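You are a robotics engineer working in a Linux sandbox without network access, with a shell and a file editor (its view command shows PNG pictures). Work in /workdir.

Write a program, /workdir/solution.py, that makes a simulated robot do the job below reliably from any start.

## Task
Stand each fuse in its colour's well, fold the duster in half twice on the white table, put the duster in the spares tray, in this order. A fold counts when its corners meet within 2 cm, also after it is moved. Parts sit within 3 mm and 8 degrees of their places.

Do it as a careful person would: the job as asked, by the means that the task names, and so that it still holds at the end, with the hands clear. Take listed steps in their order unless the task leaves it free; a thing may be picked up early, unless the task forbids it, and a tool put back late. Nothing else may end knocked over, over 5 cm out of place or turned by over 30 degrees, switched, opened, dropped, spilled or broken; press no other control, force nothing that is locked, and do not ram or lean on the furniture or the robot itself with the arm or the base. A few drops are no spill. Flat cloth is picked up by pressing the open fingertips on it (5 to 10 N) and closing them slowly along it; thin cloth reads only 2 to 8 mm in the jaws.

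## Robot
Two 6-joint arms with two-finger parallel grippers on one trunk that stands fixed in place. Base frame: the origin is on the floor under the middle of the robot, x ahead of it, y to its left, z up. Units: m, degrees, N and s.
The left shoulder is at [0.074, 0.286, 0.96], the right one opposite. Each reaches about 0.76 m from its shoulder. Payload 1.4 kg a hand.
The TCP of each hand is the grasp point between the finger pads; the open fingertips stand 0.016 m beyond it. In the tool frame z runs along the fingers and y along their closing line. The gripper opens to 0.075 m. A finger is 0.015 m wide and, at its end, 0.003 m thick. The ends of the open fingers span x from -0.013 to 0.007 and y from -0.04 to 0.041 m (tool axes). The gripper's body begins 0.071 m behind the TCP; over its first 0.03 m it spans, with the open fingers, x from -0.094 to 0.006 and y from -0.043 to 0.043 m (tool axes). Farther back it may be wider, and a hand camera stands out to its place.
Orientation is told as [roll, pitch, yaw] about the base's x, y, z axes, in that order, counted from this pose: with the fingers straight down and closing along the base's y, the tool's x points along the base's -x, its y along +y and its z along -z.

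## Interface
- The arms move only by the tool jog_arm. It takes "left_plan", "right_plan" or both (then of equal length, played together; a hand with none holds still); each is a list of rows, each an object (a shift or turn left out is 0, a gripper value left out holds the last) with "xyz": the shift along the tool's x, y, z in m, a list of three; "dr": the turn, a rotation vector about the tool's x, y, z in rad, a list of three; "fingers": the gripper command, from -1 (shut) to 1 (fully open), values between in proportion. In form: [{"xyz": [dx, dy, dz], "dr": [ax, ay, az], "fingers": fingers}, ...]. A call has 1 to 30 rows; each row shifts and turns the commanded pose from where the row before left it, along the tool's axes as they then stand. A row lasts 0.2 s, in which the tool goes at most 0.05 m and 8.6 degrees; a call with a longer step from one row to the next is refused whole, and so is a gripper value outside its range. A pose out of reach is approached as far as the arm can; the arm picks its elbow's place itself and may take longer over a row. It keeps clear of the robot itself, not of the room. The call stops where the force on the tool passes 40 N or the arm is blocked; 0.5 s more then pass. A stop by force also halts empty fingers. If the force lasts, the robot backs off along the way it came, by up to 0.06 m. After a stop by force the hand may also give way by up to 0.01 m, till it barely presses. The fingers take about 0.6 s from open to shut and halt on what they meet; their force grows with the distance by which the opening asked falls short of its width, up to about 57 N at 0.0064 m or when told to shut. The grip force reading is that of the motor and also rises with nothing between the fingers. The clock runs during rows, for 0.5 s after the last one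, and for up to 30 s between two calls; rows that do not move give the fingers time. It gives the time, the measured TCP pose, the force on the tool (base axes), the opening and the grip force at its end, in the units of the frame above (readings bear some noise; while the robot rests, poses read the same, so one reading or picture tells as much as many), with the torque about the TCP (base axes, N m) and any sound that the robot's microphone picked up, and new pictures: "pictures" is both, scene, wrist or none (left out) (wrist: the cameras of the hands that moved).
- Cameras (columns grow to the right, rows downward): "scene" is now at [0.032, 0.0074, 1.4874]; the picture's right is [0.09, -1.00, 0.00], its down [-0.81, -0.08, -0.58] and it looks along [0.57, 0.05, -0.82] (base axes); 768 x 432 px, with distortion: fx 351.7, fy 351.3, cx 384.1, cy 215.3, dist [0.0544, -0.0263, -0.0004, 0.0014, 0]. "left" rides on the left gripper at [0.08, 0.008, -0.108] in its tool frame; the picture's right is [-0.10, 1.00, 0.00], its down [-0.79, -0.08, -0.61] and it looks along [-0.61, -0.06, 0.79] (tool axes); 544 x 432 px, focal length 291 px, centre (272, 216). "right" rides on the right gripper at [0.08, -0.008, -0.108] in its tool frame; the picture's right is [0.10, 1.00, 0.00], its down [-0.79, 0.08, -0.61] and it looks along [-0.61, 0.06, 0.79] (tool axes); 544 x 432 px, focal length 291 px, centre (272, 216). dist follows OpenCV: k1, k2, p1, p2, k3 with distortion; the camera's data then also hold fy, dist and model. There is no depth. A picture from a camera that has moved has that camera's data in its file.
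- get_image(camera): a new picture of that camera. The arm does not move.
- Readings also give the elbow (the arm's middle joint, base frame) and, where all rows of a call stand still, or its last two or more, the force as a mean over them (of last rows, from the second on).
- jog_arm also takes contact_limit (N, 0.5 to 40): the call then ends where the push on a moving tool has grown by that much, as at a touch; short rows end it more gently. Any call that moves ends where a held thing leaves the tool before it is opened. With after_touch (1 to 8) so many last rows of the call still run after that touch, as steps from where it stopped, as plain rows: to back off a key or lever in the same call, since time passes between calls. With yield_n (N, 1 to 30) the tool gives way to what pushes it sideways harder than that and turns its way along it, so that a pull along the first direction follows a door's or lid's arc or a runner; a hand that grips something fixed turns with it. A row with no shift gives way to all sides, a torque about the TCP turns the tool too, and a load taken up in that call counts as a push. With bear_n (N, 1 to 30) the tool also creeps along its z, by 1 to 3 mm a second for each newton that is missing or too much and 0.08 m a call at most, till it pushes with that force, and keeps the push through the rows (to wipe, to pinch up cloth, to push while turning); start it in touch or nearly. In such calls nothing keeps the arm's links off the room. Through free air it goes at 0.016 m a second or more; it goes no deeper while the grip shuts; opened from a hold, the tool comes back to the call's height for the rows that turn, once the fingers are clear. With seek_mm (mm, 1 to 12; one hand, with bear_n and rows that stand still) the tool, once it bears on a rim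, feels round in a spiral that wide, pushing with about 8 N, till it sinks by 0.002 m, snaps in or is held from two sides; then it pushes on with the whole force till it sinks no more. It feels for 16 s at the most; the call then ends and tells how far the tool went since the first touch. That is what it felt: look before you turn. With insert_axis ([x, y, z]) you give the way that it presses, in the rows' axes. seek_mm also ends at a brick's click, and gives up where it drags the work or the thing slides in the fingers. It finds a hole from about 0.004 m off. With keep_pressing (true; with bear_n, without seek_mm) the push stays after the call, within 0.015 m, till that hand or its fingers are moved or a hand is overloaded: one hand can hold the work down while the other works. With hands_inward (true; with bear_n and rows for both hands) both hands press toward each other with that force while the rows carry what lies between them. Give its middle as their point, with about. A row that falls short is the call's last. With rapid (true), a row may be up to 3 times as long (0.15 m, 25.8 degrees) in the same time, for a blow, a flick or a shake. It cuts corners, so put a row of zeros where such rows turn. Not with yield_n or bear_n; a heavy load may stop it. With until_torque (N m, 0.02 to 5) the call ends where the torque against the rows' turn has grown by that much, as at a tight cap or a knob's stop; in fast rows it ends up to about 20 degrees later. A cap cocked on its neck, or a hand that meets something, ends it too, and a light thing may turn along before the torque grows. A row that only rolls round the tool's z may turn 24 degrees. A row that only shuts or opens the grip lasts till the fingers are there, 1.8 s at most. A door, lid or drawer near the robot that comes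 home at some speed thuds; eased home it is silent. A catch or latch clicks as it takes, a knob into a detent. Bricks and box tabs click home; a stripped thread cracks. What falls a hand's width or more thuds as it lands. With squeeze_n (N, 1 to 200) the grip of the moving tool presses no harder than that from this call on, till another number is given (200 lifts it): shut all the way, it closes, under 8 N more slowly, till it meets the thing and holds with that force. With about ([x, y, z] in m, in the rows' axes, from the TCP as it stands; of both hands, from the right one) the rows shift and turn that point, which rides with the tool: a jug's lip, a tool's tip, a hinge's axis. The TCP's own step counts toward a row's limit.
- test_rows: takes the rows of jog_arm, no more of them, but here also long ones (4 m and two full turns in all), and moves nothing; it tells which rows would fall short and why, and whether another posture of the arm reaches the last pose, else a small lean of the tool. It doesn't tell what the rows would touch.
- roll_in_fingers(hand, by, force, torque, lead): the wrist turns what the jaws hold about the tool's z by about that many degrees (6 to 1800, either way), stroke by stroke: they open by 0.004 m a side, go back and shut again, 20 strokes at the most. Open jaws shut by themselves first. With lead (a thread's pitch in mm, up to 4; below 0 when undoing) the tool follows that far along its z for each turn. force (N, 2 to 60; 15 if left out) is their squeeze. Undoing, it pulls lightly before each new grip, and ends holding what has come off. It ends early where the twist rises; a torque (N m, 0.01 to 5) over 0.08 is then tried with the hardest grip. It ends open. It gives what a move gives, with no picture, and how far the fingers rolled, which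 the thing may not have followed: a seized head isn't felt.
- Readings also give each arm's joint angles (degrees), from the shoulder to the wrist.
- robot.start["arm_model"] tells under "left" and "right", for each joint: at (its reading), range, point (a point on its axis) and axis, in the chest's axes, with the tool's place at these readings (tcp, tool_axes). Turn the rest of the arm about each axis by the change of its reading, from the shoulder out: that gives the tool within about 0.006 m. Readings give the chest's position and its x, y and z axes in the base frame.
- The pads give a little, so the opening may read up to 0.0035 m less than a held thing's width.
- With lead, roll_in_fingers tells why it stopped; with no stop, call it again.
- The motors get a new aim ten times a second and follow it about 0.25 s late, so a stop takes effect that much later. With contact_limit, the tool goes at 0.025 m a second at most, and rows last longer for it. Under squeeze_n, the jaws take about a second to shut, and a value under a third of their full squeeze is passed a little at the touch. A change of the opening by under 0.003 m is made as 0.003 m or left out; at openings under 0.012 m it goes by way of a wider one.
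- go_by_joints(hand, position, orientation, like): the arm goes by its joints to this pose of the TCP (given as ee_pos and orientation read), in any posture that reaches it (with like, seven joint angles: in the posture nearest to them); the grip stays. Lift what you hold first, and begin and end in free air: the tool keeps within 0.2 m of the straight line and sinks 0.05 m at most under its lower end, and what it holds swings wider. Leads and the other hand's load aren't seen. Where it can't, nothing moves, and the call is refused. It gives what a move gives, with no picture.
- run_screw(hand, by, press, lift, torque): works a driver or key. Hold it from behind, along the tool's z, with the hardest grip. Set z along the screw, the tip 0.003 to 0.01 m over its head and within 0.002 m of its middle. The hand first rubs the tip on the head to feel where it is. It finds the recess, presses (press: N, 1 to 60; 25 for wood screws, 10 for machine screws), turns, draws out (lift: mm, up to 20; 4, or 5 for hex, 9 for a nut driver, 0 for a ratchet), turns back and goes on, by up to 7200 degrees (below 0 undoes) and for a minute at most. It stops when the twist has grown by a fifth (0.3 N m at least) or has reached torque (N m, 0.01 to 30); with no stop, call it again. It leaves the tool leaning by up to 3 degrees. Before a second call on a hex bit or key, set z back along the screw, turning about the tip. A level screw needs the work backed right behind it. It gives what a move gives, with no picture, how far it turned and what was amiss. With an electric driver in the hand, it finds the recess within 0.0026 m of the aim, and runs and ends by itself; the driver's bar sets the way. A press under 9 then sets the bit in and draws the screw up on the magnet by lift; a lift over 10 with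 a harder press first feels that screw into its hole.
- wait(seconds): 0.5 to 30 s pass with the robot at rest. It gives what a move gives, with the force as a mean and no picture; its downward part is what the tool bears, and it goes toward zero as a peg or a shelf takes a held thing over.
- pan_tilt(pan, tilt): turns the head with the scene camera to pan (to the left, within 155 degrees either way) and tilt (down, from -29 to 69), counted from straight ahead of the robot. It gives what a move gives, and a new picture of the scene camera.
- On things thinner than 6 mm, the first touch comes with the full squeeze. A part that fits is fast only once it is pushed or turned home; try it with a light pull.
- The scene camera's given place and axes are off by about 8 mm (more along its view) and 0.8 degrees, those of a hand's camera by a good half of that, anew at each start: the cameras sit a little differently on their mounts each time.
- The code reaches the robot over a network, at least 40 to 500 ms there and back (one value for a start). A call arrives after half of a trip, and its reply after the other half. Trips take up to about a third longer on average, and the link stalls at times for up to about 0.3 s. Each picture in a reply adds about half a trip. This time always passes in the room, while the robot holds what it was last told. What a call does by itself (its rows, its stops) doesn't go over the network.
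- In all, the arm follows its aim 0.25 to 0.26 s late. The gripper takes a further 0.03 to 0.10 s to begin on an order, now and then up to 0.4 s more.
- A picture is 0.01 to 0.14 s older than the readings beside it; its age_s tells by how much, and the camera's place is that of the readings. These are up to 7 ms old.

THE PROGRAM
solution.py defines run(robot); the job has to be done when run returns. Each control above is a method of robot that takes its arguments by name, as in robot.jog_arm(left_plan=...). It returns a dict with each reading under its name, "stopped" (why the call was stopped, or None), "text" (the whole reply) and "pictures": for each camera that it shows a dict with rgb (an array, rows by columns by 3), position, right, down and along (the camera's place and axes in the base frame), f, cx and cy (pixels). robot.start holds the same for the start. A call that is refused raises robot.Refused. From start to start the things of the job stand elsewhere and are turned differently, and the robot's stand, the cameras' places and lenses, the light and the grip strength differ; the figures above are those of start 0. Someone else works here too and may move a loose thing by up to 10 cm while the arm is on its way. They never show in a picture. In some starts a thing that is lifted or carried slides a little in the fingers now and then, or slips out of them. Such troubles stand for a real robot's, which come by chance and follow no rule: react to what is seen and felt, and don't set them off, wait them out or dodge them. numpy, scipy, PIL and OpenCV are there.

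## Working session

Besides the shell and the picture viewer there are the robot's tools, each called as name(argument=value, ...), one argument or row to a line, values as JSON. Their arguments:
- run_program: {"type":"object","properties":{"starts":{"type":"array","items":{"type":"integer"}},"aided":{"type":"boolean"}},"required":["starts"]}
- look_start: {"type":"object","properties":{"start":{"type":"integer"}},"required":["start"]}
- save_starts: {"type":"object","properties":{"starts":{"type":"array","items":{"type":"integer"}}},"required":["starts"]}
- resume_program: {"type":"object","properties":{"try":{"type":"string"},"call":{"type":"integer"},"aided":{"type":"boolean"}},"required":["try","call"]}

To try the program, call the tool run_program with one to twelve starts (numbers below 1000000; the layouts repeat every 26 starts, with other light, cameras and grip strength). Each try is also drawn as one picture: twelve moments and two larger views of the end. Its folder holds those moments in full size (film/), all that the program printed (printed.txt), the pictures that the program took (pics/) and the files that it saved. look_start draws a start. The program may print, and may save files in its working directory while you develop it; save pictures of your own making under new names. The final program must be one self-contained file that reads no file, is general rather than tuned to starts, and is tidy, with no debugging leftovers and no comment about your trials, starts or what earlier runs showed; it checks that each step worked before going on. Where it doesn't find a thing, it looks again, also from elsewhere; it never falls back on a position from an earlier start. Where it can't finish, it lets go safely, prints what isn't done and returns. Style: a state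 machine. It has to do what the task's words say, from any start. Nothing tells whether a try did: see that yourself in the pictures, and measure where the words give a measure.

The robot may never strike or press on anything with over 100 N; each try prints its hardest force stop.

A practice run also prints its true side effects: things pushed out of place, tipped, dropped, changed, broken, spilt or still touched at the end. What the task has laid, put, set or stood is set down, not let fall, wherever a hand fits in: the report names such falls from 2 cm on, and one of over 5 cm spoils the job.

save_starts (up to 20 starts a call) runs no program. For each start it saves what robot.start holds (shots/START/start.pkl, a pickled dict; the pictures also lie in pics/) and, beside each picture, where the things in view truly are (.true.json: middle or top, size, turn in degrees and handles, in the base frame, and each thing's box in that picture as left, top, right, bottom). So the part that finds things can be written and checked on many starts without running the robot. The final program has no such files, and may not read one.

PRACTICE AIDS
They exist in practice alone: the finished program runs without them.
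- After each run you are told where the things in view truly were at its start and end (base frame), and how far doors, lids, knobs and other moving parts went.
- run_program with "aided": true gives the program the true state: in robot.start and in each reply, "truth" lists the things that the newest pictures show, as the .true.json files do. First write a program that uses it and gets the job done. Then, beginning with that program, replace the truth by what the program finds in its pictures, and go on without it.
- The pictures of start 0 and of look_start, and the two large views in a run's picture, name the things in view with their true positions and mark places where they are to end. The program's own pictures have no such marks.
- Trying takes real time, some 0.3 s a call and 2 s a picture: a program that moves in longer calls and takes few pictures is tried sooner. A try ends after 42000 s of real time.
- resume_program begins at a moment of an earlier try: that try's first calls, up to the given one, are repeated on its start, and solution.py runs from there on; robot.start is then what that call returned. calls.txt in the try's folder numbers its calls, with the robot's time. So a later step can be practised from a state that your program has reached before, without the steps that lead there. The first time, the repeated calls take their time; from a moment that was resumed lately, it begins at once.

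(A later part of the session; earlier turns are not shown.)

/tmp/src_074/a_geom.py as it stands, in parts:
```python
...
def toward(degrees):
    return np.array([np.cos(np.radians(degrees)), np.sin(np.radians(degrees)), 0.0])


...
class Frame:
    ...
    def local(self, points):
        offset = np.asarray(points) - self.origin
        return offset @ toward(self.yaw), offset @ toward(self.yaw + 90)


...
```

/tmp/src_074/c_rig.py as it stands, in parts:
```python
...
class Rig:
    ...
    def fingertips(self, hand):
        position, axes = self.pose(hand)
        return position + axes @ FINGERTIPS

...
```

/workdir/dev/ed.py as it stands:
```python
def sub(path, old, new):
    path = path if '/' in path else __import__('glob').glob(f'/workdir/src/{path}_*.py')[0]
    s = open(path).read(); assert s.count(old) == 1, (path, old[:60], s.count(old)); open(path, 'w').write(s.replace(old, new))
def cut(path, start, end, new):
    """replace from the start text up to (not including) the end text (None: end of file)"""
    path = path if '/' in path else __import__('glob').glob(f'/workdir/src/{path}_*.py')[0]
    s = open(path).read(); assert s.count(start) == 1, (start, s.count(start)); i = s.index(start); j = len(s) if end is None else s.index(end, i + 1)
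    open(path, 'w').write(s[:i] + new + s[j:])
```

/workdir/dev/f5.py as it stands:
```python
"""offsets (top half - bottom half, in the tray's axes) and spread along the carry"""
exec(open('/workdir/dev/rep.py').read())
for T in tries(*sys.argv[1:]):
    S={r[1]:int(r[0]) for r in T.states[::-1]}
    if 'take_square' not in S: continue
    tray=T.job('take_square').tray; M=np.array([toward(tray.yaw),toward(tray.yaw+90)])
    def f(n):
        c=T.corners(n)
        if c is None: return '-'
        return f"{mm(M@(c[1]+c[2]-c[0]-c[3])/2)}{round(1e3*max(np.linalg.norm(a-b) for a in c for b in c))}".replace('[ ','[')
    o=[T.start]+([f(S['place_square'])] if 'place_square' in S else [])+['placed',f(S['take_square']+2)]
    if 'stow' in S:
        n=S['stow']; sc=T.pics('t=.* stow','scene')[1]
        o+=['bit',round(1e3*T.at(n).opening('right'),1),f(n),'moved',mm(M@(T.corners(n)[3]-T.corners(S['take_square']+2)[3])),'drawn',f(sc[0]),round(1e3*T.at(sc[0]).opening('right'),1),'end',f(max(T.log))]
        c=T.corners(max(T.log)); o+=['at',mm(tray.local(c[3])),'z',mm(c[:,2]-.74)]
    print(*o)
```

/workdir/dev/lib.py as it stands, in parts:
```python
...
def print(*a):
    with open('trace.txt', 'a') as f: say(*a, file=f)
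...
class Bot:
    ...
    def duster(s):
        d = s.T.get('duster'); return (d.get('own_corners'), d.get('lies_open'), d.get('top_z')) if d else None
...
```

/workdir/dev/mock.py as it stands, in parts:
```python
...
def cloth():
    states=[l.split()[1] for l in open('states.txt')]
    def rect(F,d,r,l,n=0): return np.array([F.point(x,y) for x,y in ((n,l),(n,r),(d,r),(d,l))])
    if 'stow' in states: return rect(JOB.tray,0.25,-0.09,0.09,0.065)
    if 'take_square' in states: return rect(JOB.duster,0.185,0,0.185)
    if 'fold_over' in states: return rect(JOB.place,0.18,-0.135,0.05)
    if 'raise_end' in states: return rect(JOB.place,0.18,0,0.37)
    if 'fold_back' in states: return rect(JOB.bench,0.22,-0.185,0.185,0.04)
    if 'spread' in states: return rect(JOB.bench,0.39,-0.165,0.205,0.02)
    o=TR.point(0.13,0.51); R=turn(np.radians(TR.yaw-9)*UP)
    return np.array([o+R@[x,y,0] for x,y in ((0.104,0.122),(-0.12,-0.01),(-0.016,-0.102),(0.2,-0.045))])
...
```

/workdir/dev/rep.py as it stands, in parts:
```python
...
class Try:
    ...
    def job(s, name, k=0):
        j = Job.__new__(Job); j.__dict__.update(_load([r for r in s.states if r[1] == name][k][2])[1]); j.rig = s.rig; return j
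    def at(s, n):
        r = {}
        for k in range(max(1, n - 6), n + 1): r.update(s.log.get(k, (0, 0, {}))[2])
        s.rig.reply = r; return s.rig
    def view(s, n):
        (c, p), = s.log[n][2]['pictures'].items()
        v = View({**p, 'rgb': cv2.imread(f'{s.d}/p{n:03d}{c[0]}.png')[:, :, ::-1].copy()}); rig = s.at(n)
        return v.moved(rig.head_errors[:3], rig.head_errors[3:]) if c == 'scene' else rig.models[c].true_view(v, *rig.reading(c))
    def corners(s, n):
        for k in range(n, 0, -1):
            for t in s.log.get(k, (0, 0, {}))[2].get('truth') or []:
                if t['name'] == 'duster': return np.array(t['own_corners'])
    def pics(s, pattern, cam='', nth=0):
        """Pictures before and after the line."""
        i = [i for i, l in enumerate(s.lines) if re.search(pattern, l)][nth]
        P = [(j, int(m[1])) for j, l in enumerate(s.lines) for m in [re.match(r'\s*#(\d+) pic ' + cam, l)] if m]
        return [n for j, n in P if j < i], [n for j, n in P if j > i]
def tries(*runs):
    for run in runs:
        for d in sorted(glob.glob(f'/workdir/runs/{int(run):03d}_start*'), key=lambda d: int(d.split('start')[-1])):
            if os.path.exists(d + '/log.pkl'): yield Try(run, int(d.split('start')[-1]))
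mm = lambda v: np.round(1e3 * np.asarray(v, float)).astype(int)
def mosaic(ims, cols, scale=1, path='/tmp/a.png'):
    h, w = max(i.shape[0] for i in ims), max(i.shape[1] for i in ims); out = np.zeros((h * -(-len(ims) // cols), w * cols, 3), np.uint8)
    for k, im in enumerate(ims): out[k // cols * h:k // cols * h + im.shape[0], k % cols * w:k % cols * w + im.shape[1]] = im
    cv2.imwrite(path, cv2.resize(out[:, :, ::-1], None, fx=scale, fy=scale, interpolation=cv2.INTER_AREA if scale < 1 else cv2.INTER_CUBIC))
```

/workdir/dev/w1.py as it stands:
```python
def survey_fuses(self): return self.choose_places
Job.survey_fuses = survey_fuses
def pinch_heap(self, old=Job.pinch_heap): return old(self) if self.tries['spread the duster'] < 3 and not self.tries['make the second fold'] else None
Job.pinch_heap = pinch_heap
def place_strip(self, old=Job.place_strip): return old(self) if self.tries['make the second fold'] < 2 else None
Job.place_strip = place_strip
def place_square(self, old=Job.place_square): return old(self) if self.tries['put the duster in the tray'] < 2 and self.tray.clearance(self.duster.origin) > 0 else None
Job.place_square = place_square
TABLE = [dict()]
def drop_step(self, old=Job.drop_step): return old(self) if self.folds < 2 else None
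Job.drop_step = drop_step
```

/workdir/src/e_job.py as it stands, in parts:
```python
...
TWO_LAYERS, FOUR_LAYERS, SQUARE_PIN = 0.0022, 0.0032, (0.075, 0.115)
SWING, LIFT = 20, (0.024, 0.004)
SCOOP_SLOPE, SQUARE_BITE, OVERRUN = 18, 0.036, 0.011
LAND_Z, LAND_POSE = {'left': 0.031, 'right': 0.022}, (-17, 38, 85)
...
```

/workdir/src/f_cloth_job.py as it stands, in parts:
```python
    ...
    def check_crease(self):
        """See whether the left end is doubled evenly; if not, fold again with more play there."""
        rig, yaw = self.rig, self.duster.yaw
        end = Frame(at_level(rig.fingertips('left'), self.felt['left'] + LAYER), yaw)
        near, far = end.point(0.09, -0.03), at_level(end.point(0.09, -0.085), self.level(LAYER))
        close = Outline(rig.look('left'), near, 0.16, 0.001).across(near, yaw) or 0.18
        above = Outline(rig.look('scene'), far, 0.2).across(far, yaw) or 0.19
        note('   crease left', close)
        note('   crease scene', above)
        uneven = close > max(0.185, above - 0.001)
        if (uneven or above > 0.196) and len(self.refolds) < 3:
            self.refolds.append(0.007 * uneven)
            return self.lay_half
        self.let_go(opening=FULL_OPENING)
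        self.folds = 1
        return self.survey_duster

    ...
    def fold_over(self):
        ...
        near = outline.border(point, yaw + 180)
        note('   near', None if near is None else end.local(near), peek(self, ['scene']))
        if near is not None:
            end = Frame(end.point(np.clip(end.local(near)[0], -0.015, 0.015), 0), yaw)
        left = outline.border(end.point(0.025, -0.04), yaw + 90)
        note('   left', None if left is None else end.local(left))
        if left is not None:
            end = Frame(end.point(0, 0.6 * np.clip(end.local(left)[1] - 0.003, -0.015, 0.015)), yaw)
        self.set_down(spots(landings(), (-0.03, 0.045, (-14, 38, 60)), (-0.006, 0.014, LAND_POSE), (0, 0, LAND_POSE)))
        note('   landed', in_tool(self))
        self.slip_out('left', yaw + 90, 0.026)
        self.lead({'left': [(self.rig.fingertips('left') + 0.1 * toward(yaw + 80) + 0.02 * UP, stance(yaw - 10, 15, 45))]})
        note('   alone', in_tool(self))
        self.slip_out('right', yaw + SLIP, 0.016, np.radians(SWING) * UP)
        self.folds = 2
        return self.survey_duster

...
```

View /tmp/a.png

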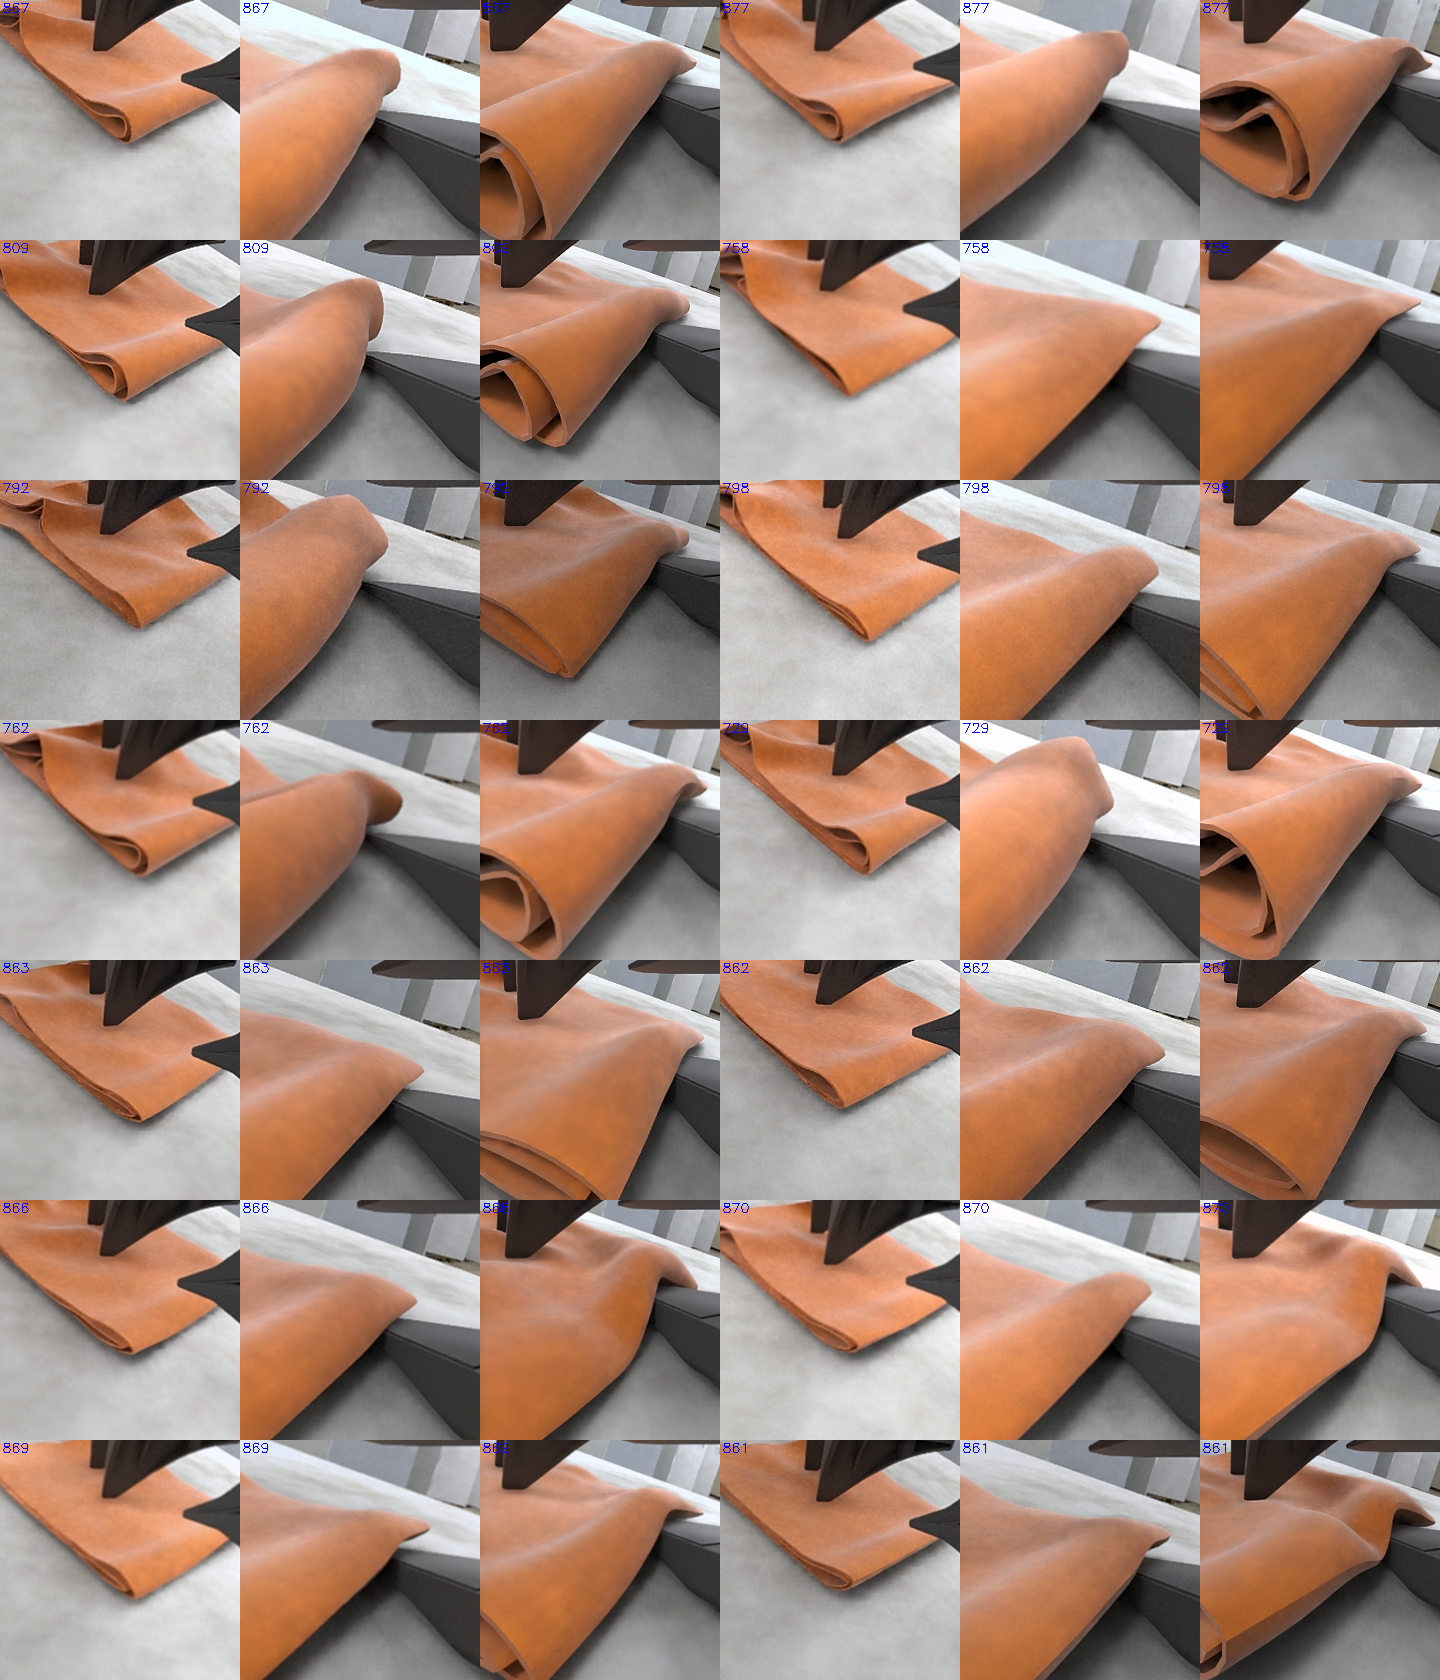

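```bash
cd /workdir && cat > dev/f18.py <<'E'
exec(open('/workdir/dev/rep.py').read())
rows=[]
for T in tries(*sys.argv[1:]):
    S={r[1]:int(r[0]) for r in T.states[::-1]}
    if 'stow' not in S: continue
    j=T.job('place_square'); y=j.duster.yaw; L=toward(y+90); c=T.corners(S['place_square']); e=T.corners(max(T.log)); Le=toward(j.tray.yaw+90)
    n=T.pics('landed','right')[0][-1]; rig=T.at(n); tr,tl=rig.fingertips('right'),rig.fingertips('left')
    d=mm(Le@(e[1]+e[2]-e[0]-e[3])/2-L@(c[1]+c[2]-c[0]-c[3])/2)
    rows.append((mm(j.duster.local(tr)[1]),mm(j.duster.local(tl)[1]),mm(L@(c[2]-c[3])),mm(L@(c[1]-c[0])),d,mm(Le@(e[2]-e[3])),T.start))
print('R-crease L-crease 2-3 1-0 change end2-3')
for r in sorted(rows,key=lambda r:r[0]+r[1]): print(' '.join('%3d'%v for v in r)+(' *' if r[5]>11 else '  '))
E
python dev/f18.py 070 071 072 073 074 075 | pr -2 -t -w 90
```

```text
R-crease L-crease 2-3 1-0 change end2-3	     140 131   7  14  -2   6 810
124 108 -21 -40	 18  -7 758		     148 129  16  14  -3  12 789 *
122 110	  4   2	 -2  -1 866		     141 138   7   3  -3   2 730
122 111 -21 -14	 27   0 872		     144 135  10  14  -4   5 734
123 112	  6  -7	 20  16 809 *		     146 134  -3  -4   7   2 794
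130 108 -21 -18	 18  -2 792		     146 134   8  -9  12  13 877 *
128 113	 21  17	 -8  11 735		     148 133  12   6  -4   4 846
128 113	 -4 -21	 12   2 791		     148 135   4  10  -2   2 738
130 116 -12  -2	 10  -2 739		     144 139   5  -9   5   2 859
128 118	 22   0	  6  32 807 *		     146 138   8  10  -3   4 861
126 120	 -2  -5	  5   0 843		     147 137   6   3   6   8 864
129 118	  1   7	  0   1 736		     147 141 -12 -19  16   1 798
126 121	 11  -5	  5  14 844 *		     149 140  -2 -10  11   7 733
127 123	  3  20	 12  21 760 *		     149 140   3   2   1   1 841
130 120	 -5   3	  0  -5 869		     151 140   4  -3   2   5 731
140 122	 -1 -12	 16  10 762		     147 144   6  -2   3   6 870
137 128	 20  15	 -7   9 728		     150 142  -2  -9   8   3 811
140 125 -52 -13	 55  18 737 *		     151 141   0  10  -4  -3 812
139 126	 20  20 -10   8 755		     150 143   3  -9   5   4 876
138 127	  5  -5	 23  25 867 *		     154 140  -3  -1   4   0 863
141 126	 35  -3	  8  35 757 *		     153 142   1   5   0   2 850
142 126	  1  11	  0   3 732		     148 150   1   3   0   1 862
140 130	  8   5	 15  20 729 *		     155 144  10   2   1  11 759
```

```bash
cd /workdir && for r in 071 072 073 074 075; do python dev/f15.py $r | tail -n +2; done | awk -F'|' '{split($5,a," "); print a[1]-a[2], "|" $1 "|" $3 "|" $4 "|" $5}' | sort -n | tail -22
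```

```text
-8 |  2   5   8 | 755 0 | 187 188 187 | 180 188 
-8 |  5   6   3 | 850 0 | 186 187 187 | 176 184 
-8 | -3   2   7 | 843 2 | 188 188 189 | 180 188 
-8 | -3   3   5 | 760 0 | 188 188 188 | 178 186 
-8 | -3   3   9 | 811 0 | 187 187 186 | 177 185 
-8 | -3   3   9 | 862 0 | 186 188 190 | 179 187 
-7 |  2   2  18 | 877 0 | 186 188 188 | 177 184 
-7 |  3  -4   5 | 812 0 | 187 188 189 | 177 184 
-6 | -3   5   5 | 809 0 | 188 188 188 | 179 185 
-5 |  1   5  25 | 757 0 | 188 189 190 | 184 189 
-5 | 11   8   3 | 859 0 | 184 185 186 | 175 180 
-5 | 16  12   5 | 759 0 | 188 185 188 | 179 184 
-4 |  8   0   6 | 869 0 | 183 183 185 | 177 181 
-4 | -1   4   4 | 798 0 | 186 184 185 | 180 184 
-4 | -3   2   3 | 844 1 | 191 189 190 | 183 187 
-4 | -5   5   6 | 762 0 | 192 189 190 | 183 187 
-4 | 10   0  18 | 789 0 | 192 192 192 | 186 190 
-4 | 15  10   2 | 870 0 | 186 185 187 | 177 181 
2 |-23  -7  -2 | 872 0 | 194 196 187 | 182 180 
5 | 14  -2  22 | 792 0 | 176 188 187 | 184 179 
6 |-18  -8   4 | 814 2 | 201 200 195 | 193 187 
11 |-14  -5   7 | 810 2 | 193 195 188 | 194 183 
```

```bash
cd /workdir && PYTHONPATH=dev python - <<'E'
from ed import *
sub('f',"uneven = close > max(0.185, above - 0.001)","uneven = close > above - 0.0015")
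sub('f',"(-0.006, 0.014, LAND_POSE), (0, 0, LAND_POSE)))","(-0.004, 0.016, LAND_POSE), (TUG, 0.006, LAND_POSE), (0, 0, LAND_POSE)))")
sub('e',"SWING, LIFT = 20, (0.024, 0.004)","SWING, LIFT, TUG = 20, (0.024, 0.004), 0.008")
sub('/workdir/dev/w1.py',"TABLE = [dict()]","TABLE = [dict(), dict(TUG=0.016)]")
E
cat > dev/f19.py <<'E'
exec(open('/workdir/dev/rep.py').read())
ims=[]
for T in tries(*sys.argv[1:]):
    if 'take_square' not in T.trace: continue
    P=T.pics('t=.* take_square','right')[1]
    for k,box in ((0,(240,230,420,410)),(1,(240,140,420,320))):
        im=T.view(P[k]).rgb[::-1,::-1][box[1]:box[3],box[0]:box[2]]
        im=np.ascontiguousarray(np.rot90(im,-1)); cv2.putText(im,str(T.start),(2,12),0,.45,(0,0,255),1); ims.append(im)
mosaic(ims,6)
E
python dev/build.py extra=w1 && V=0 python dev/mock.py 3 c | tail -2; python -c "
L=(1,3,4,5,6,8,9,11,12,14,18,19)
print([26*(34+k%2)+l for k,l in enumerate(L)])"
```

```text
2006 lines
The job is done.
time 6.094649791717529
[885, 913, 888, 915, 890, 918, 893, 921, 896, 924, 902, 929]
```

run_program(
  starts=[885,913,888,915,890,918,893,921,896,924,902,929],
  aided=true,
)

```text
start 885: the program ran to its end; ended at 396 s after 218 calls; force stops 0; side effects: none; picture: runs/076_start885/film.png
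truly, at the start (base frame, m): green spare fuse middle [0.306, -0.33, 0.769], turned -76.0 degrees; red spare fuse middle [0.301, -0.127, 0.769], turned -52.0 degrees; blue spare fuse middle [0.342, -0.467, 0.769], turned -68.0 degrees; yellow spare fuse middle [0.304, -0.233, 0.769], turned -93.0 degrees; white spare fuse middle [0.323, -0.42, 0.769], turned -92.0 degrees; duster middle [0.469, 0.184, 0.762], its own corners [[0.407, 0.269, 0.741], [0.392, 0.139, 0.768], [0.453, 0.082, 0.741], [0.573, 0.306, 0.741]], 29% lying open; white table top [0.533, -0.021, 0.74], turned -81.0 degrees; spares tray top [0.574, -0.318, 0.744], turned -81.0 degrees; spares tray middle [0.544, -0.323, 0.755], turned -81.0 degrees
truly, at the end (base frame, m): green spare fuse middle [0.306, -0.33, 0.769], turned -76.0 degrees; red spare fuse middle [0.301, -0.127, 0.769], turned -52.0 degrees; blue spare fuse middle [0.342, -0.467, 0.769], turned -68.0 degrees; yellow spare fuse middle [0.304, -0.233, 0.769], turned -93.0 degrees; white spare fuse middle [0.323, -0.42, 0.769], turned -92.0 degrees; duster middle [0.572, -0.337, 0.749], its own corners [[0.496, -0.251, 0.746], [0.503, -0.232, 0.745], [0.5, -0.233, 0.749], [0.493, -0.252, 0.745]], 25% lying open; white table top [0.533, -0.021, 0.74], turned -81.0 degrees; spares tray top [0.574, -0.318, 0.744], turned -81.0 degrees; spares tray middle [0.544, -0.323, 0.755], turned -81.0 degrees
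The job is done.

start 913: the program ran to its end; ended at 421 s after 187 calls; force stops 0; side effects: none; picture: runs/076_start913/film.png
truly, at the start (base frame, m): green spare fuse middle [0.298, -0.284, 0.769], turned -94.0 degrees; red spare fuse middle [0.269, -0.168, 0.769], turned -86.0 degrees; blue spare fuse middle [0.311, -0.423, 0.769], turned -100.0 degrees; yellow spare fuse middle [0.285, -0.218, 0.769], turned -92.0 degrees; white spare fuse middle [0.3, -0.333, 0.769], turned -75.0 degrees; duster middle [0.479, 0.199, 0.762], its own corners [[0.423, 0.288, 0.741], [0.398, 0.16, 0.768], [0.455, 0.098, 0.741], [0.592, 0.312, 0.741]], 29% lying open; white table top [0.527, -0.01, 0.74], turned -86.0 degrees; spares tray top [0.545, -0.31, 0.744], turned -86.0 degrees; spares tray middle [0.514, -0.312, 0.755], turned -86.0 degrees
truly, at the end (base frame, m): green spare fuse middle [0.298, -0.284, 0.769], turned -94.0 degrees; red spare fuse middle [0.269, -0.168, 0.769], turned -86.0 degrees; blue spare fuse middle [0.311, -0.423, 0.769], turned -100.0 degrees; yellow spare fuse middle [0.285, -0.218, 0.769], turned -92.0 degrees; white spare fuse middle [0.3, -0.333, 0.769], turned -75.0 degrees; duster middle [0.537, -0.321, 0.749], its own corners [[0.44, -0.266, 0.747], [0.443, -0.226, 0.745], [0.441, -0.225, 0.747], [0.442, -0.266, 0.745]], 28% lying open; white table top [0.527, -0.01, 0.74], turned -86.0 degrees; spares tray top [0.545, -0.31, 0.744], turned -86.0 degrees; spares tray middle [0.514, -0.312, 0.755], turned -86.0 degrees
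The job is done.

start 888: the program ran to its end; ended at 333 s after 178 calls; force stops 0; side effects: none; picture: runs/076_start888/film.png
truly, at the start (base frame, m): green spare fuse middle [0.323, -0.283, 0.769], turned -110.0 degrees; red spare fuse middle [0.284, -0.19, 0.769], turned -66.0 degrees; blue spare fuse middle [0.373, -0.461, 0.769], turned -56.0 degrees; yellow spare fuse middle [0.292, -0.111, 0.769], turned -104.0 degrees; white spare fuse middle [0.33, -0.337, 0.769], turned -80.0 degrees; duster middle [0.428, 0.215, 0.762], its own corners [[0.36, 0.296, 0.741], [0.353, 0.166, 0.768], [0.418, 0.112, 0.741], [0.524, 0.343, 0.741]], 29% lying open; white table top [0.504, 0.015, 0.74], turned -78.0 degrees; spares tray top [0.563, -0.28, 0.744], turned -78.0 degrees; spares tray middle [0.532, -0.286, 0.755], turned -78.0 degrees
truly, at the end (base frame, m): green spare fuse middle [0.323, -0.283, 0.769], turned -110.0 degrees; red spare fuse middle [0.284, -0.19, 0.769], turned -66.0 degrees; blue spare fuse middle [0.373, -0.461, 0.769], turned -56.0 degrees; yellow spare fuse middle [0.292, -0.111, 0.769], turned -104.0 degrees; white spare fuse middle [0.33, -0.337, 0.769], turned -80.0 degrees; duster middle [0.565, -0.303, 0.75], its own corners [[0.48, -0.229, 0.746], [0.476, -0.205, 0.745], [0.477, -0.203, 0.752], [0.482, -0.232, 0.745]], 26% lying open; white table top [0.504, 0.015, 0.74], turned -78.0 degrees; spares tray top [0.563, -0.28, 0.744], turned -78.0 degrees; spares tray middle [0.532, -0.286, 0.755], turned -78.0 degrees
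The job is done.

start 915: the program ran to its end; ended at 351 s after 178 calls; force stops 0; side effects: none; picture: runs/076_start915/film.png
truly, at the start (base frame, m): green spare fuse middle [0.278, -0.343, 0.769], turned -86.0 degrees; red spare fuse middle [0.401, -0.155, 0.769], turned -119.0 degrees; blue spare fuse middle [0.302, -0.462, 0.769], turned -82.0 degrees; yellow spare fuse middle [0.286, -0.249, 0.769], turned -69.0 degrees; white spare fuse middle [0.277, -0.414, 0.769], turned -82.0 degrees; duster middle [0.454, 0.16, 0.762], its own corners [[0.396, 0.248, 0.741], [0.374, 0.119, 0.768], [0.433, 0.059, 0.741], [0.563, 0.277, 0.741]], 29% lying open; white table top [0.508, -0.048, 0.74], turned -84.0 degrees; spares tray top [0.534, -0.346, 0.744], turned -84.0 degrees; spares tray middle [0.503, -0.35, 0.755], turned -84.0 degrees
truly, at the end (base frame, m): green spare fuse middle [0.278, -0.343, 0.769], turned -86.0 degrees; red spare fuse middle [0.401, -0.155, 0.769], turned -119.0 degrees; blue spare fuse middle [0.302, -0.462, 0.769], turned -82.0 degrees; yellow spare fuse middle [0.286, -0.249, 0.769], turned -69.0 degrees; white spare fuse middle [0.277, -0.414, 0.769], turned -82.0 degrees; duster middle [0.529, -0.348, 0.749], its own corners [[0.438, -0.286, 0.746], [0.435, -0.249, 0.745], [0.431, -0.263, 0.746], [0.436, -0.289, 0.745]], 27% lying open; white table top [0.508, -0.048, 0.74], turned -84.0 degrees; spares tray top [0.534, -0.346, 0.744], turned -84.0 degrees; spares tray middle [0.503, -0.35, 0.755], turned -84.0 degrees
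The job is done.

start 890: the program ran to its end; ended at 326 s after 177 calls; force stops 0; side effects: none; picture: runs/076_start890/film.png
truly, at the start (base frame, m): green spare fuse middle [0.244, -0.33, 0.769], turned -75.0 degrees; red spare fuse middle [0.279, -0.18, 0.769], turned -113.0 degrees; blue spare fuse middle [0.249, -0.452, 0.769], turned -67.0 degrees; yellow spare fuse middle [0.251, -0.22, 0.769], turned -80.0 degrees; white spare fuse middle [0.25, -0.405, 0.769], turned -85.0 degrees; duster middle [0.451, 0.155, 0.762], its own corners [[0.396, 0.244, 0.741], [0.37, 0.117, 0.768], [0.426, 0.054, 0.741], [0.565, 0.267, 0.741]], 29% lying open; white table top [0.497, -0.055, 0.74], turned -86.0 degrees; spares tray top [0.511, -0.355, 0.744], turned -86.0 degrees; spares tray middle [0.48, -0.357, 0.755], turned -86.0 degrees
truly, at the end (base frame, m): green spare fuse middle [0.244, -0.33, 0.769], turned -75.0 degrees; red spare fuse middle [0.279, -0.18, 0.769], turned -113.0 degrees; blue spare fuse middle [0.249, -0.452, 0.769], turned -67.0 degrees; yellow spare fuse middle [0.251, -0.22, 0.769], turned -80.0 degrees; white spare fuse middle [0.25, -0.405, 0.769], turned -85.0 degrees; duster middle [0.511, -0.367, 0.749], its own corners [[0.414, -0.294, 0.747], [0.425, -0.279, 0.745], [0.422, -0.284, 0.752], [0.412, -0.292, 0.745]], 26% lying open; white table top [0.497, -0.055, 0.74], turned -86.0 degrees; spares tray top [0.511, -0.355, 0.744], turned -86.0 degrees; spares tray middle [0.48, -0.357, 0.755], turned -86.0 degrees
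The job is done.

start 918: the program ran to its end; ended at 368 s after 206 calls; force stops 0; side effects: none; picture: runs/076_start918/film.png
truly, at the start (base frame, m): green spare fuse middle [0.317, -0.218, 0.769], turned -60.0 degrees; red spare fuse middle [0.285, -0.092, 0.769], turned -85.0 degrees; blue spare fuse middle [0.364, -0.336, 0.769], turned -61.0 degrees; yellow spare fuse middle [0.292, -0.139, 0.769], turned -83.0 degrees; white spare fuse middle [0.337, -0.283, 0.769], turned -91.0 degrees; duster middle [0.402, 0.316, 0.762], its own corners [[0.329, 0.391, 0.741], [0.331, 0.261, 0.768], [0.4, 0.212, 0.741], [0.488, 0.45, 0.741]], 29% lying open; white table top [0.493, 0.121, 0.74], turned -74.0 degrees; spares tray top [0.575, -0.167, 0.744], turned -74.0 degrees; spares tray middle [0.545, -0.176, 0.755], turned -74.0 degrees
truly, at the end (base frame, m): green spare fuse middle [0.317, -0.218, 0.769], turned -60.0 degrees; red spare fuse middle [0.309, -0.063, 0.751], turned -30.0 degrees; blue spare fuse middle [0.364, -0.336, 0.769], turned -61.0 degrees; yellow spare fuse middle [0.292, -0.139, 0.769], turned -83.0 degrees; white spare fuse middle [0.337, -0.283, 0.769], turned -91.0 degrees; duster middle [0.574, -0.178, 0.748], its own corners [[0.468, -0.132, 0.747], [0.468, -0.098, 0.745], [0.472, -0.104, 0.755], [0.47, -0.133, 0.745]], 27% lying open; white table top [0.493, 0.121, 0.74], turned -74.0 degrees; spares tray top [0.575, -0.167, 0.744], turned -74.0 degrees; spares tray middle [0.545, -0.176, 0.755], turned -74.0 degrees
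The job is done.

start 893: the program ran to its end; ended at 304 s after 172 calls; force stops 0; side effects: none; picture: runs/076_start893/film.png
truly, at the start (base frame, m): green spare fuse middle [0.271, -0.331, 0.769], turned -81.0 degrees; red spare fuse middle [0.283, -0.128, 0.769], turned -116.0 degrees; blue spare fuse middle [0.303, -0.453, 0.769], turned -103.0 degrees; yellow spare fuse middle [0.26, -0.198, 0.769], turned -113.0 degrees; white spare fuse middle [0.3, -0.408, 0.769], turned -74.0 degrees; duster middle [0.437, 0.182, 0.762], its own corners [[0.376, 0.267, 0.741], [0.359, 0.138, 0.768], [0.42, 0.08, 0.741], [0.542, 0.303, 0.741]], 29% lying open; white table top [0.5, -0.024, 0.74], turned -82.0 degrees; spares tray top [0.538, -0.321, 0.744], turned -82.0 degrees; spares tray middle [0.507, -0.326, 0.755], turned -82.0 degrees
truly, at the end (base frame, m): green spare fuse middle [0.271, -0.331, 0.769], turned -81.0 degrees; red spare fuse middle [0.283, -0.128, 0.769], turned -116.0 degrees; blue spare fuse middle [0.303, -0.453, 0.769], turned -103.0 degrees; yellow spare fuse middle [0.26, -0.198, 0.769], turned -113.0 degrees; white spare fuse middle [0.3, -0.408, 0.769], turned -74.0 degrees; duster middle [0.534, -0.33, 0.748], its own corners [[0.438, -0.252, 0.747], [0.447, -0.245, 0.748], [0.444, -0.248, 0.755], [0.439, -0.253, 0.745]], 26% lying open; white table top [0.5, -0.024, 0.74], turned -82.0 degrees; spares tray top [0.538, -0.321, 0.744], turned -82.0 degrees; spares tray middle [0.507, -0.326, 0.755], turned -82.0 degrees
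The job is done.

start 921: the program ran to its end; ended at 398 s after 205 calls; force stops 0; side effects: none; picture: runs/076_start921/film.png
truly, at the start (base frame, m): green spare fuse middle [0.34, -0.308, 0.769], turned -90.0 degrees; red spare fuse middle [0.375, -0.114, 0.769], turned -90.0 degrees; blue spare fuse middle [0.396, -0.472, 0.769], turned -76.0 degrees; yellow spare fuse middle [0.33, -0.229, 0.769], turned -88.0 degrees; white spare fuse middle [0.348, -0.383, 0.769], turned -77.0 degrees; duster middle [0.446, 0.207, 0.762], its own corners [[0.376, 0.285, 0.741], [0.373, 0.155, 0.768], [0.44, 0.104, 0.741], [0.538, 0.338, 0.741]], 29% lying open; white table top [0.529, 0.009, 0.74], turned -76.0 degrees; spares tray top [0.597, -0.283, 0.744], turned -76.0 degrees; spares tray middle [0.567, -0.291, 0.755], turned -76.0 degrees
truly, at the end (base frame, m): green spare fuse middle [0.34, -0.308, 0.769], turned -90.0 degrees; red spare fuse middle [0.375, -0.114, 0.769], turned -90.0 degrees; blue spare fuse middle [0.396, -0.472, 0.769], turned -76.0 degrees; yellow spare fuse middle [0.33, -0.229, 0.769], turned -88.0 degrees; white spare fuse middle [0.348, -0.383, 0.769], turned -77.0 degrees; duster middle [0.595, -0.301, 0.75], its own corners [[0.502, -0.234, 0.747], [0.507, -0.237, 0.748], [0.508, -0.212, 0.745], [0.503, -0.236, 0.745]], 24% lying open; white table top [0.529, 0.009, 0.74], turned -76.0 degrees; spares tray top [0.597, -0.283, 0.744], turned -76.0 degrees; spares tray middle [0.567, -0.291, 0.755], turned -76.0 degrees
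The job is done.

start 896: the program ran to its end; ended at 310 s after 178 calls; force stops 0; side effects: none; picture: runs/076_start896/film.png
truly, at the start (base frame, m): green spare fuse middle [0.278, -0.248, 0.769], turned -93.0 degrees; red spare fuse middle [0.289, -0.133, 0.769], turned -97.0 degrees; blue spare fuse middle [0.327, -0.425, 0.769], turned -71.0 degrees; yellow spare fuse middle [0.294, -0.201, 0.769], turned -89.0 degrees; white spare fuse middle [0.289, -0.311, 0.769], turned -88.0 degrees; duster middle [0.431, 0.251, 0.762], its own corners [[0.367, 0.334, 0.741], [0.355, 0.205, 0.768], [0.417, 0.148, 0.741], [0.533, 0.374, 0.741]], 29% lying open; white table top [0.499, 0.047, 0.74], turned -80.0 degrees; spares tray top [0.545, -0.249, 0.744], turned -80.0 degrees; spares tray middle [0.514, -0.254, 0.755], turned -80.0 degrees
truly, at the end (base frame, m): green spare fuse middle [0.278, -0.248, 0.769], turned -93.0 degrees; red spare fuse middle [0.289, -0.133, 0.769], turned -97.0 degrees; blue spare fuse middle [0.327, -0.425, 0.769], turned -71.0 degrees; yellow spare fuse middle [0.294, -0.201, 0.769], turned -89.0 degrees; white spare fuse middle [0.289, -0.311, 0.769], turned -88.0 degrees; duster middle [0.543, -0.258, 0.75], its own corners [[0.436, -0.19, 0.746], [0.438, -0.183, 0.745], [0.452, -0.185, 0.75], [0.459, -0.184, 0.745]], 26% lying open; white table top [0.499, 0.047, 0.74], turned -80.0 degrees; spares tray top [0.545, -0.249, 0.744], turned -80.0 degrees; spares tray middle [0.514, -0.254, 0.755], turned -80.0 degrees
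The job is done.

start 924: the program ran to its end; ended at 364 s after 176 calls; force stops 0; side effects: none; picture: runs/076_start924/film.png
truly, at the start (base frame, m): green spare fuse middle [0.334, -0.312, 0.769], turned -83.0 degrees; red spare fuse middle [0.346, -0.11, 0.769], turned -68.0 degrees; blue spare fuse middle [0.347, -0.473, 0.769], turned -62.0 degrees; yellow spare fuse middle [0.302, -0.183, 0.769], turned -58.0 degrees; white spare fuse middle [0.328, -0.248, 0.769], turned -64.0 degrees; duster middle [0.449, 0.201, 0.762], its own corners [[0.383, 0.283, 0.741], [0.373, 0.154, 0.768], [0.437, 0.098, 0.741], [0.548, 0.327, 0.741]], 29% lying open; white table top [0.521, -0.001, 0.74], turned -79.0 degrees; spares tray top [0.574, -0.296, 0.744], turned -79.0 degrees; spares tray middle [0.543, -0.302, 0.755], turned -79.0 degrees
truly, at the end (base frame, m): green spare fuse middle [0.334, -0.312, 0.769], turned -83.0 degrees; red spare fuse middle [0.346, -0.11, 0.769], turned -68.0 degrees; blue spare fuse middle [0.347, -0.473, 0.769], turned -62.0 degrees; yellow spare fuse middle [0.302, -0.183, 0.769], turned -58.0 degrees; white spare fuse middle [0.328, -0.248, 0.769], turned -64.0 degrees; duster middle [0.569, -0.308, 0.75], its own corners [[0.484, -0.221, 0.749], [0.481, -0.22, 0.751], [0.48, -0.222, 0.752], [0.48, -0.226, 0.748]], 25% lying open; white table top [0.521, -0.001, 0.74], turned -79.0 degrees; spares tray top [0.574, -0.296, 0.744], turned -79.0 degrees; spares tray middle [0.543, -0.302, 0.755], turned -79.0 degrees
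The job is done.

start 902: the program ran to its end; ended at 322 s after 177 calls; force stops 0; side effects: none; picture: runs/076_start902/film.png
truly, at the start (base frame, m): green spare fuse middle [0.299, -0.283, 0.769], turned -80.0 degrees; red spare fuse middle [0.252, -0.119, 0.769], turned -88.0 degrees; blue spare fuse middle [0.326, -0.393, 0.769], turned -78.0 degrees; yellow spare fuse middle [0.278, -0.201, 0.769], turned -99.0 degrees; white spare fuse middle [0.311, -0.342, 0.769], turned -83.0 degrees; duster middle [0.422, 0.238, 0.762], its own corners [[0.356, 0.319, 0.741], [0.347, 0.189, 0.768], [0.411, 0.135, 0.741], [0.52, 0.364, 0.741]], 29% lying open; white table top [0.496, 0.036, 0.74], turned -79.0 degrees; spares tray top [0.551, -0.259, 0.744], turned -79.0 degrees; spares tray middle [0.521, -0.265, 0.755], turned -79.0 degrees
truly, at the end (base frame, m): green spare fuse middle [0.299, -0.283, 0.769], turned -80.0 degrees; red spare fuse middle [0.252, -0.119, 0.769], turned -88.0 degrees; blue spare fuse middle [0.326, -0.393, 0.769], turned -78.0 degrees; yellow spare fuse middle [0.278, -0.201, 0.769], turned -99.0 degrees; white spare fuse middle [0.311, -0.342, 0.769], turned -83.0 degrees; duster middle [0.55, -0.266, 0.749], its own corners [[0.432, -0.218, 0.75], [0.443, -0.21, 0.748], [0.44, -0.212, 0.754], [0.434, -0.219, 0.748]], 26% lying open; white table top [0.496, 0.036, 0.74], turned -79.0 degrees; spares tray top [0.551, -0.259, 0.744], turned -79.0 degrees; spares tray middle [0.521, -0.265, 0.755], turned -79.0 degrees
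The job is done.

start 929: the program ran to its end; ended at 356 s after 179 calls; force stops 0; side effects: none; picture: runs/076_start929/film.png
truly, at the start (base frame, m): green spare fuse middle [0.291, -0.306, 0.769], turned -87.0 degrees; red spare fuse middle [0.353, -0.138, 0.769], turned -96.0 degrees; blue spare fuse middle [0.422, -0.507, 0.769], turned -84.0 degrees; yellow spare fuse middle [0.283, -0.181, 0.769], turned -100.0 degrees; white spare fuse middle [0.318, -0.396, 0.769], turned -75.0 degrees; duster middle [0.466, 0.178, 0.762], its own corners [[0.407, 0.265, 0.741], [0.388, 0.136, 0.768], [0.448, 0.077, 0.741], [0.573, 0.297, 0.741]], 29% lying open; white table top [0.525, -0.028, 0.74], turned -83.0 degrees; spares tray top [0.558, -0.326, 0.744], turned -83.0 degrees; spares tray middle [0.527, -0.33, 0.755], turned -83.0 degrees
truly, at the end (base frame, m): green spare fuse middle [0.291, -0.306, 0.769], turned -87.0 degrees; red spare fuse middle [0.353, -0.138, 0.769], turned -96.0 degrees; blue spare fuse middle [0.422, -0.507, 0.769], turned -84.0 degrees; yellow spare fuse middle [0.283, -0.181, 0.769], turned -100.0 degrees; white spare fuse middle [0.318, -0.396, 0.769], turned -75.0 degrees; duster middle [0.56, -0.342, 0.749], its own corners [[0.463, -0.273, 0.747], [0.476, -0.248, 0.745], [0.476, -0.248, 0.747], [0.465, -0.273, 0.745]], 26% lying open; white table top [0.525, -0.028, 0.74], turned -83.0 degrees; spares tray top [0.558, -0.326, 0.744], turned -83.0 degrees; spares tray middle [0.527, -0.33, 0.755], turned -83.0 degrees
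The job is done.
```

```bash
cd /workdir && python dev/f15.py 076; python dev/f14.py 076;  python dev/f5.py 076 | sed 's/ at .*//; s/moved \[[^]]*\] //'; python dev/f19.py 076
```

```text
 0-3        | 1-2     |start k| widths L M R| close above| L tip-c3   | c0-tip      | R tip-c2    | c1-tip     | span top
 -4   6   7 |   9   5 | 888 0 | 188 187 190 | 178 187 |  30 -17  25 |   5  13  16 |  22  15  27 |   4  -2   6 | 339 15
 -3   4   6 |   0   7 | 902 0 | 191 191 190 | 172 190 |  12  -2  12 |  21   9  14 |  32  -2  34 |  -6   7   1 | 364 16
 -2   2   9 |   8   1 | 929 0 | 192 191 192 | 178 191 |  38 -13  15 |  -3   2  15 |  29  13  16 | -10  -7  15 | 344 14
 -2   3   3 |  10  -1 | 893 0 | 187 187 189 | 175 183 |  33 -20  22 |   4  15  19 |  16  -1  21 |   4   6   9 | 348 15
 -1  -1  11 |   6   6 | 913 1 | 192 194 193 | 179 192 |  37 -23   8 |   5  15  18 |  22  19  25 |   1   0  17 | 334 12
 -1   4   4 |   6   4 | 918 2 | 189 191 191 | 180 188 |  45 -15   9 |   0   2   0 |  24  20  26 |   6  -5  12 | 336 10
  0   0  10 |   5   6 | 921 2 | 188 189 189 | 182 188 |  39 -28   8 |   9  22  19 |  14   7  22 |   9  10  18 | 338 13
  3   2  13 |   4   7 | 885 3 | 185 185 186 | 188 185 |  45 -14   4 |   5  10  19 |  18  16  24 |   6  -2  11 | 337 14
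  7   0   6 | -17   5 | 896 0 | 170 184 195 | 165 169 |  10 -26  19 |  28   9  21 |  -4  15  20 |  19   2  12 | 334 21
  9  -2   7 |   3   3 | 890 0 | 184 186 185 | 172 184 |  23  -9  24 |  19   0  16 |  18   7  29 |  -1  -2   5 | 355 18
 10   7   4 |   5   6 | 915 0 | 186 186 187 | 176 184 |  18 -16  19 |  26   6  24 |   8  24  15 |  16  -7  23 | 333 16
 18   0  11 |  -1  10 | 924 0 | 187 186 185 | 173 182 |  18 -13   8 |  25   3  26 |  18  11  20 |   7   4  19 | 346 23
start c | bot-stack | tip-bot    | inset  | top-tip | slid   | fin    | 0-3    | 1-2    | z spread
  924 0 |  18  -9 |  25 -31   9 |  32  19 | -36  42 | -11   8 |   0   3 |   4   4 |  -2  -3 | 11  8
  885 0 |   1  -9 |  33 -28  17 |  23  14 | -37  24 |  -2   2 |  -2  -6 |   3   2 |   1  -9 |  4 12
  893 0 |   0   3 |  33 -43  19 |  28  33 | -26  43 |  -2   1 |   8   0 |  -3   2 |   5  -1 |  6 12
  902 0 |  -7   1 |  45 -39  22 |  27  25 | -35  39 |  -2   2 |  12  -2 |  -1   4 |   1  -3 | 10 14
  929 0 | -22 -15 |  51 -24  12 |  41   6 | -44  33 |  -2   0 |   8   9 |  -4   1 |   0  -3 |  7 15
  921 0 |   8   1 |  31 -42  19 |  27  31 | -30  40 |  -3   0 |   3  -1 |  -1   1 |  -2 -16 |  6 16
  913 0 |  -7 -10 |  40 -30  19 |  25  22 | -42  27 |  -7  -5 |   5   2 |  -3   1 |  -1 -15 |  8 17
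  890 0 |   2  -2 |  44 -31  29 |  26  14 | -34  25 |   0   0 |  11  -6 |   3  -3 |  -1 -11 | 13 18
  888 0 |  -2  -9 |  36 -30  23 |  27  22 | -46  31 |  -5   3 |  -5  -2 |  -3   5 |  -2 -20 |  7 20
  896 0 |  18 -18 |  24 -24  16 |  30   7 | -27  14 |  -4  -1 |   1  -9 | -16  -2 | -16 -10 | 12 24
  918 1 |  -3 -15 |  40 -27  25 |  26   7 | -41  39 |  -9  -4 |   8  16 |  -2   4 |  -4  12 | 16 24
  915 1 |   6 -13 |  27 -25  15 |  33  -4 | -26  -6 |  -3   1 |   4 -33 |   4   4 |  -6 113 |  9 113
mean [  1  -7  36 -32  18  29  19 -36  32  -4   1   4  -1  -2   2  -2  -9   8  16]
sd   [11  7  8  7  5  5  9  6  9  3  3  5  5  5  2  5  6  3  4]
mean [  2 -14  34 -26  20  30   2 -34  16  -6  -2   6  -8   1   4  -5  62  12  68]
sd   [ 4  1  6  1  5  4  6  8 22  3  2  2 24  3  0  1 50  4 44]
885 [-1 -6]12 placed [-3 -5]12 bit 11.8 [-4 -4]10 drawn [9 20]24 11.8 end [10 18]22
888 [-5 -2]20 placed [-7  0]20 bit 3.5 [-8  4]19 drawn [1 24]30 3.5 end [0 27]30
890 [11 -4]18 placed [12 16]22 bit 6.0 [13 16]23 drawn [11 11]19 6.0 end [11 11]19
893 [8 1]12 placed [8 1]11 bit 3.6 [8 2]11 drawn [8 5]13 3.6 end [8 5]12
896 [2 -9]24 placed [2 8]18 bit 3.4 [2 7]18 drawn [-2  3]22 3.4 end [-2  3]24
902 [12 -2]14 placed [12  2]14 bit 6.2 [12  2]14 drawn [10  6]14 6.2 end [10  6]14
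913 [5 2]17 placed [6 -9]27 bit 4.0 [3 2]22 drawn [1 40]41 4.0 end [3 40]41
915 [ 8 -32]113 placed [ 7 -22]113 bit 10.6 [ 7 -22]113 drawn [0 25]42 10.6 end [0 32]40
918 [8 15]24 placed [11 24]32 bit 10.0 [11 25]31 drawn [9 26]34 10.0 end [9 30]35
921 [3 -1]16 placed [6 -6]28 bit 3.5 [3 -2]28 drawn [6 8]25 3.5 end [7 9]25
924 [0 3]8 placed [0 3]8 bit 6.5 [0 4]9 drawn [-1  1]6 6.5 end [-1  3]7
929 [8 10]15 placed [8 12]17 bit 11.0 [9 13]19 drawn [14 23]29 11.0 end [15 23]28
```

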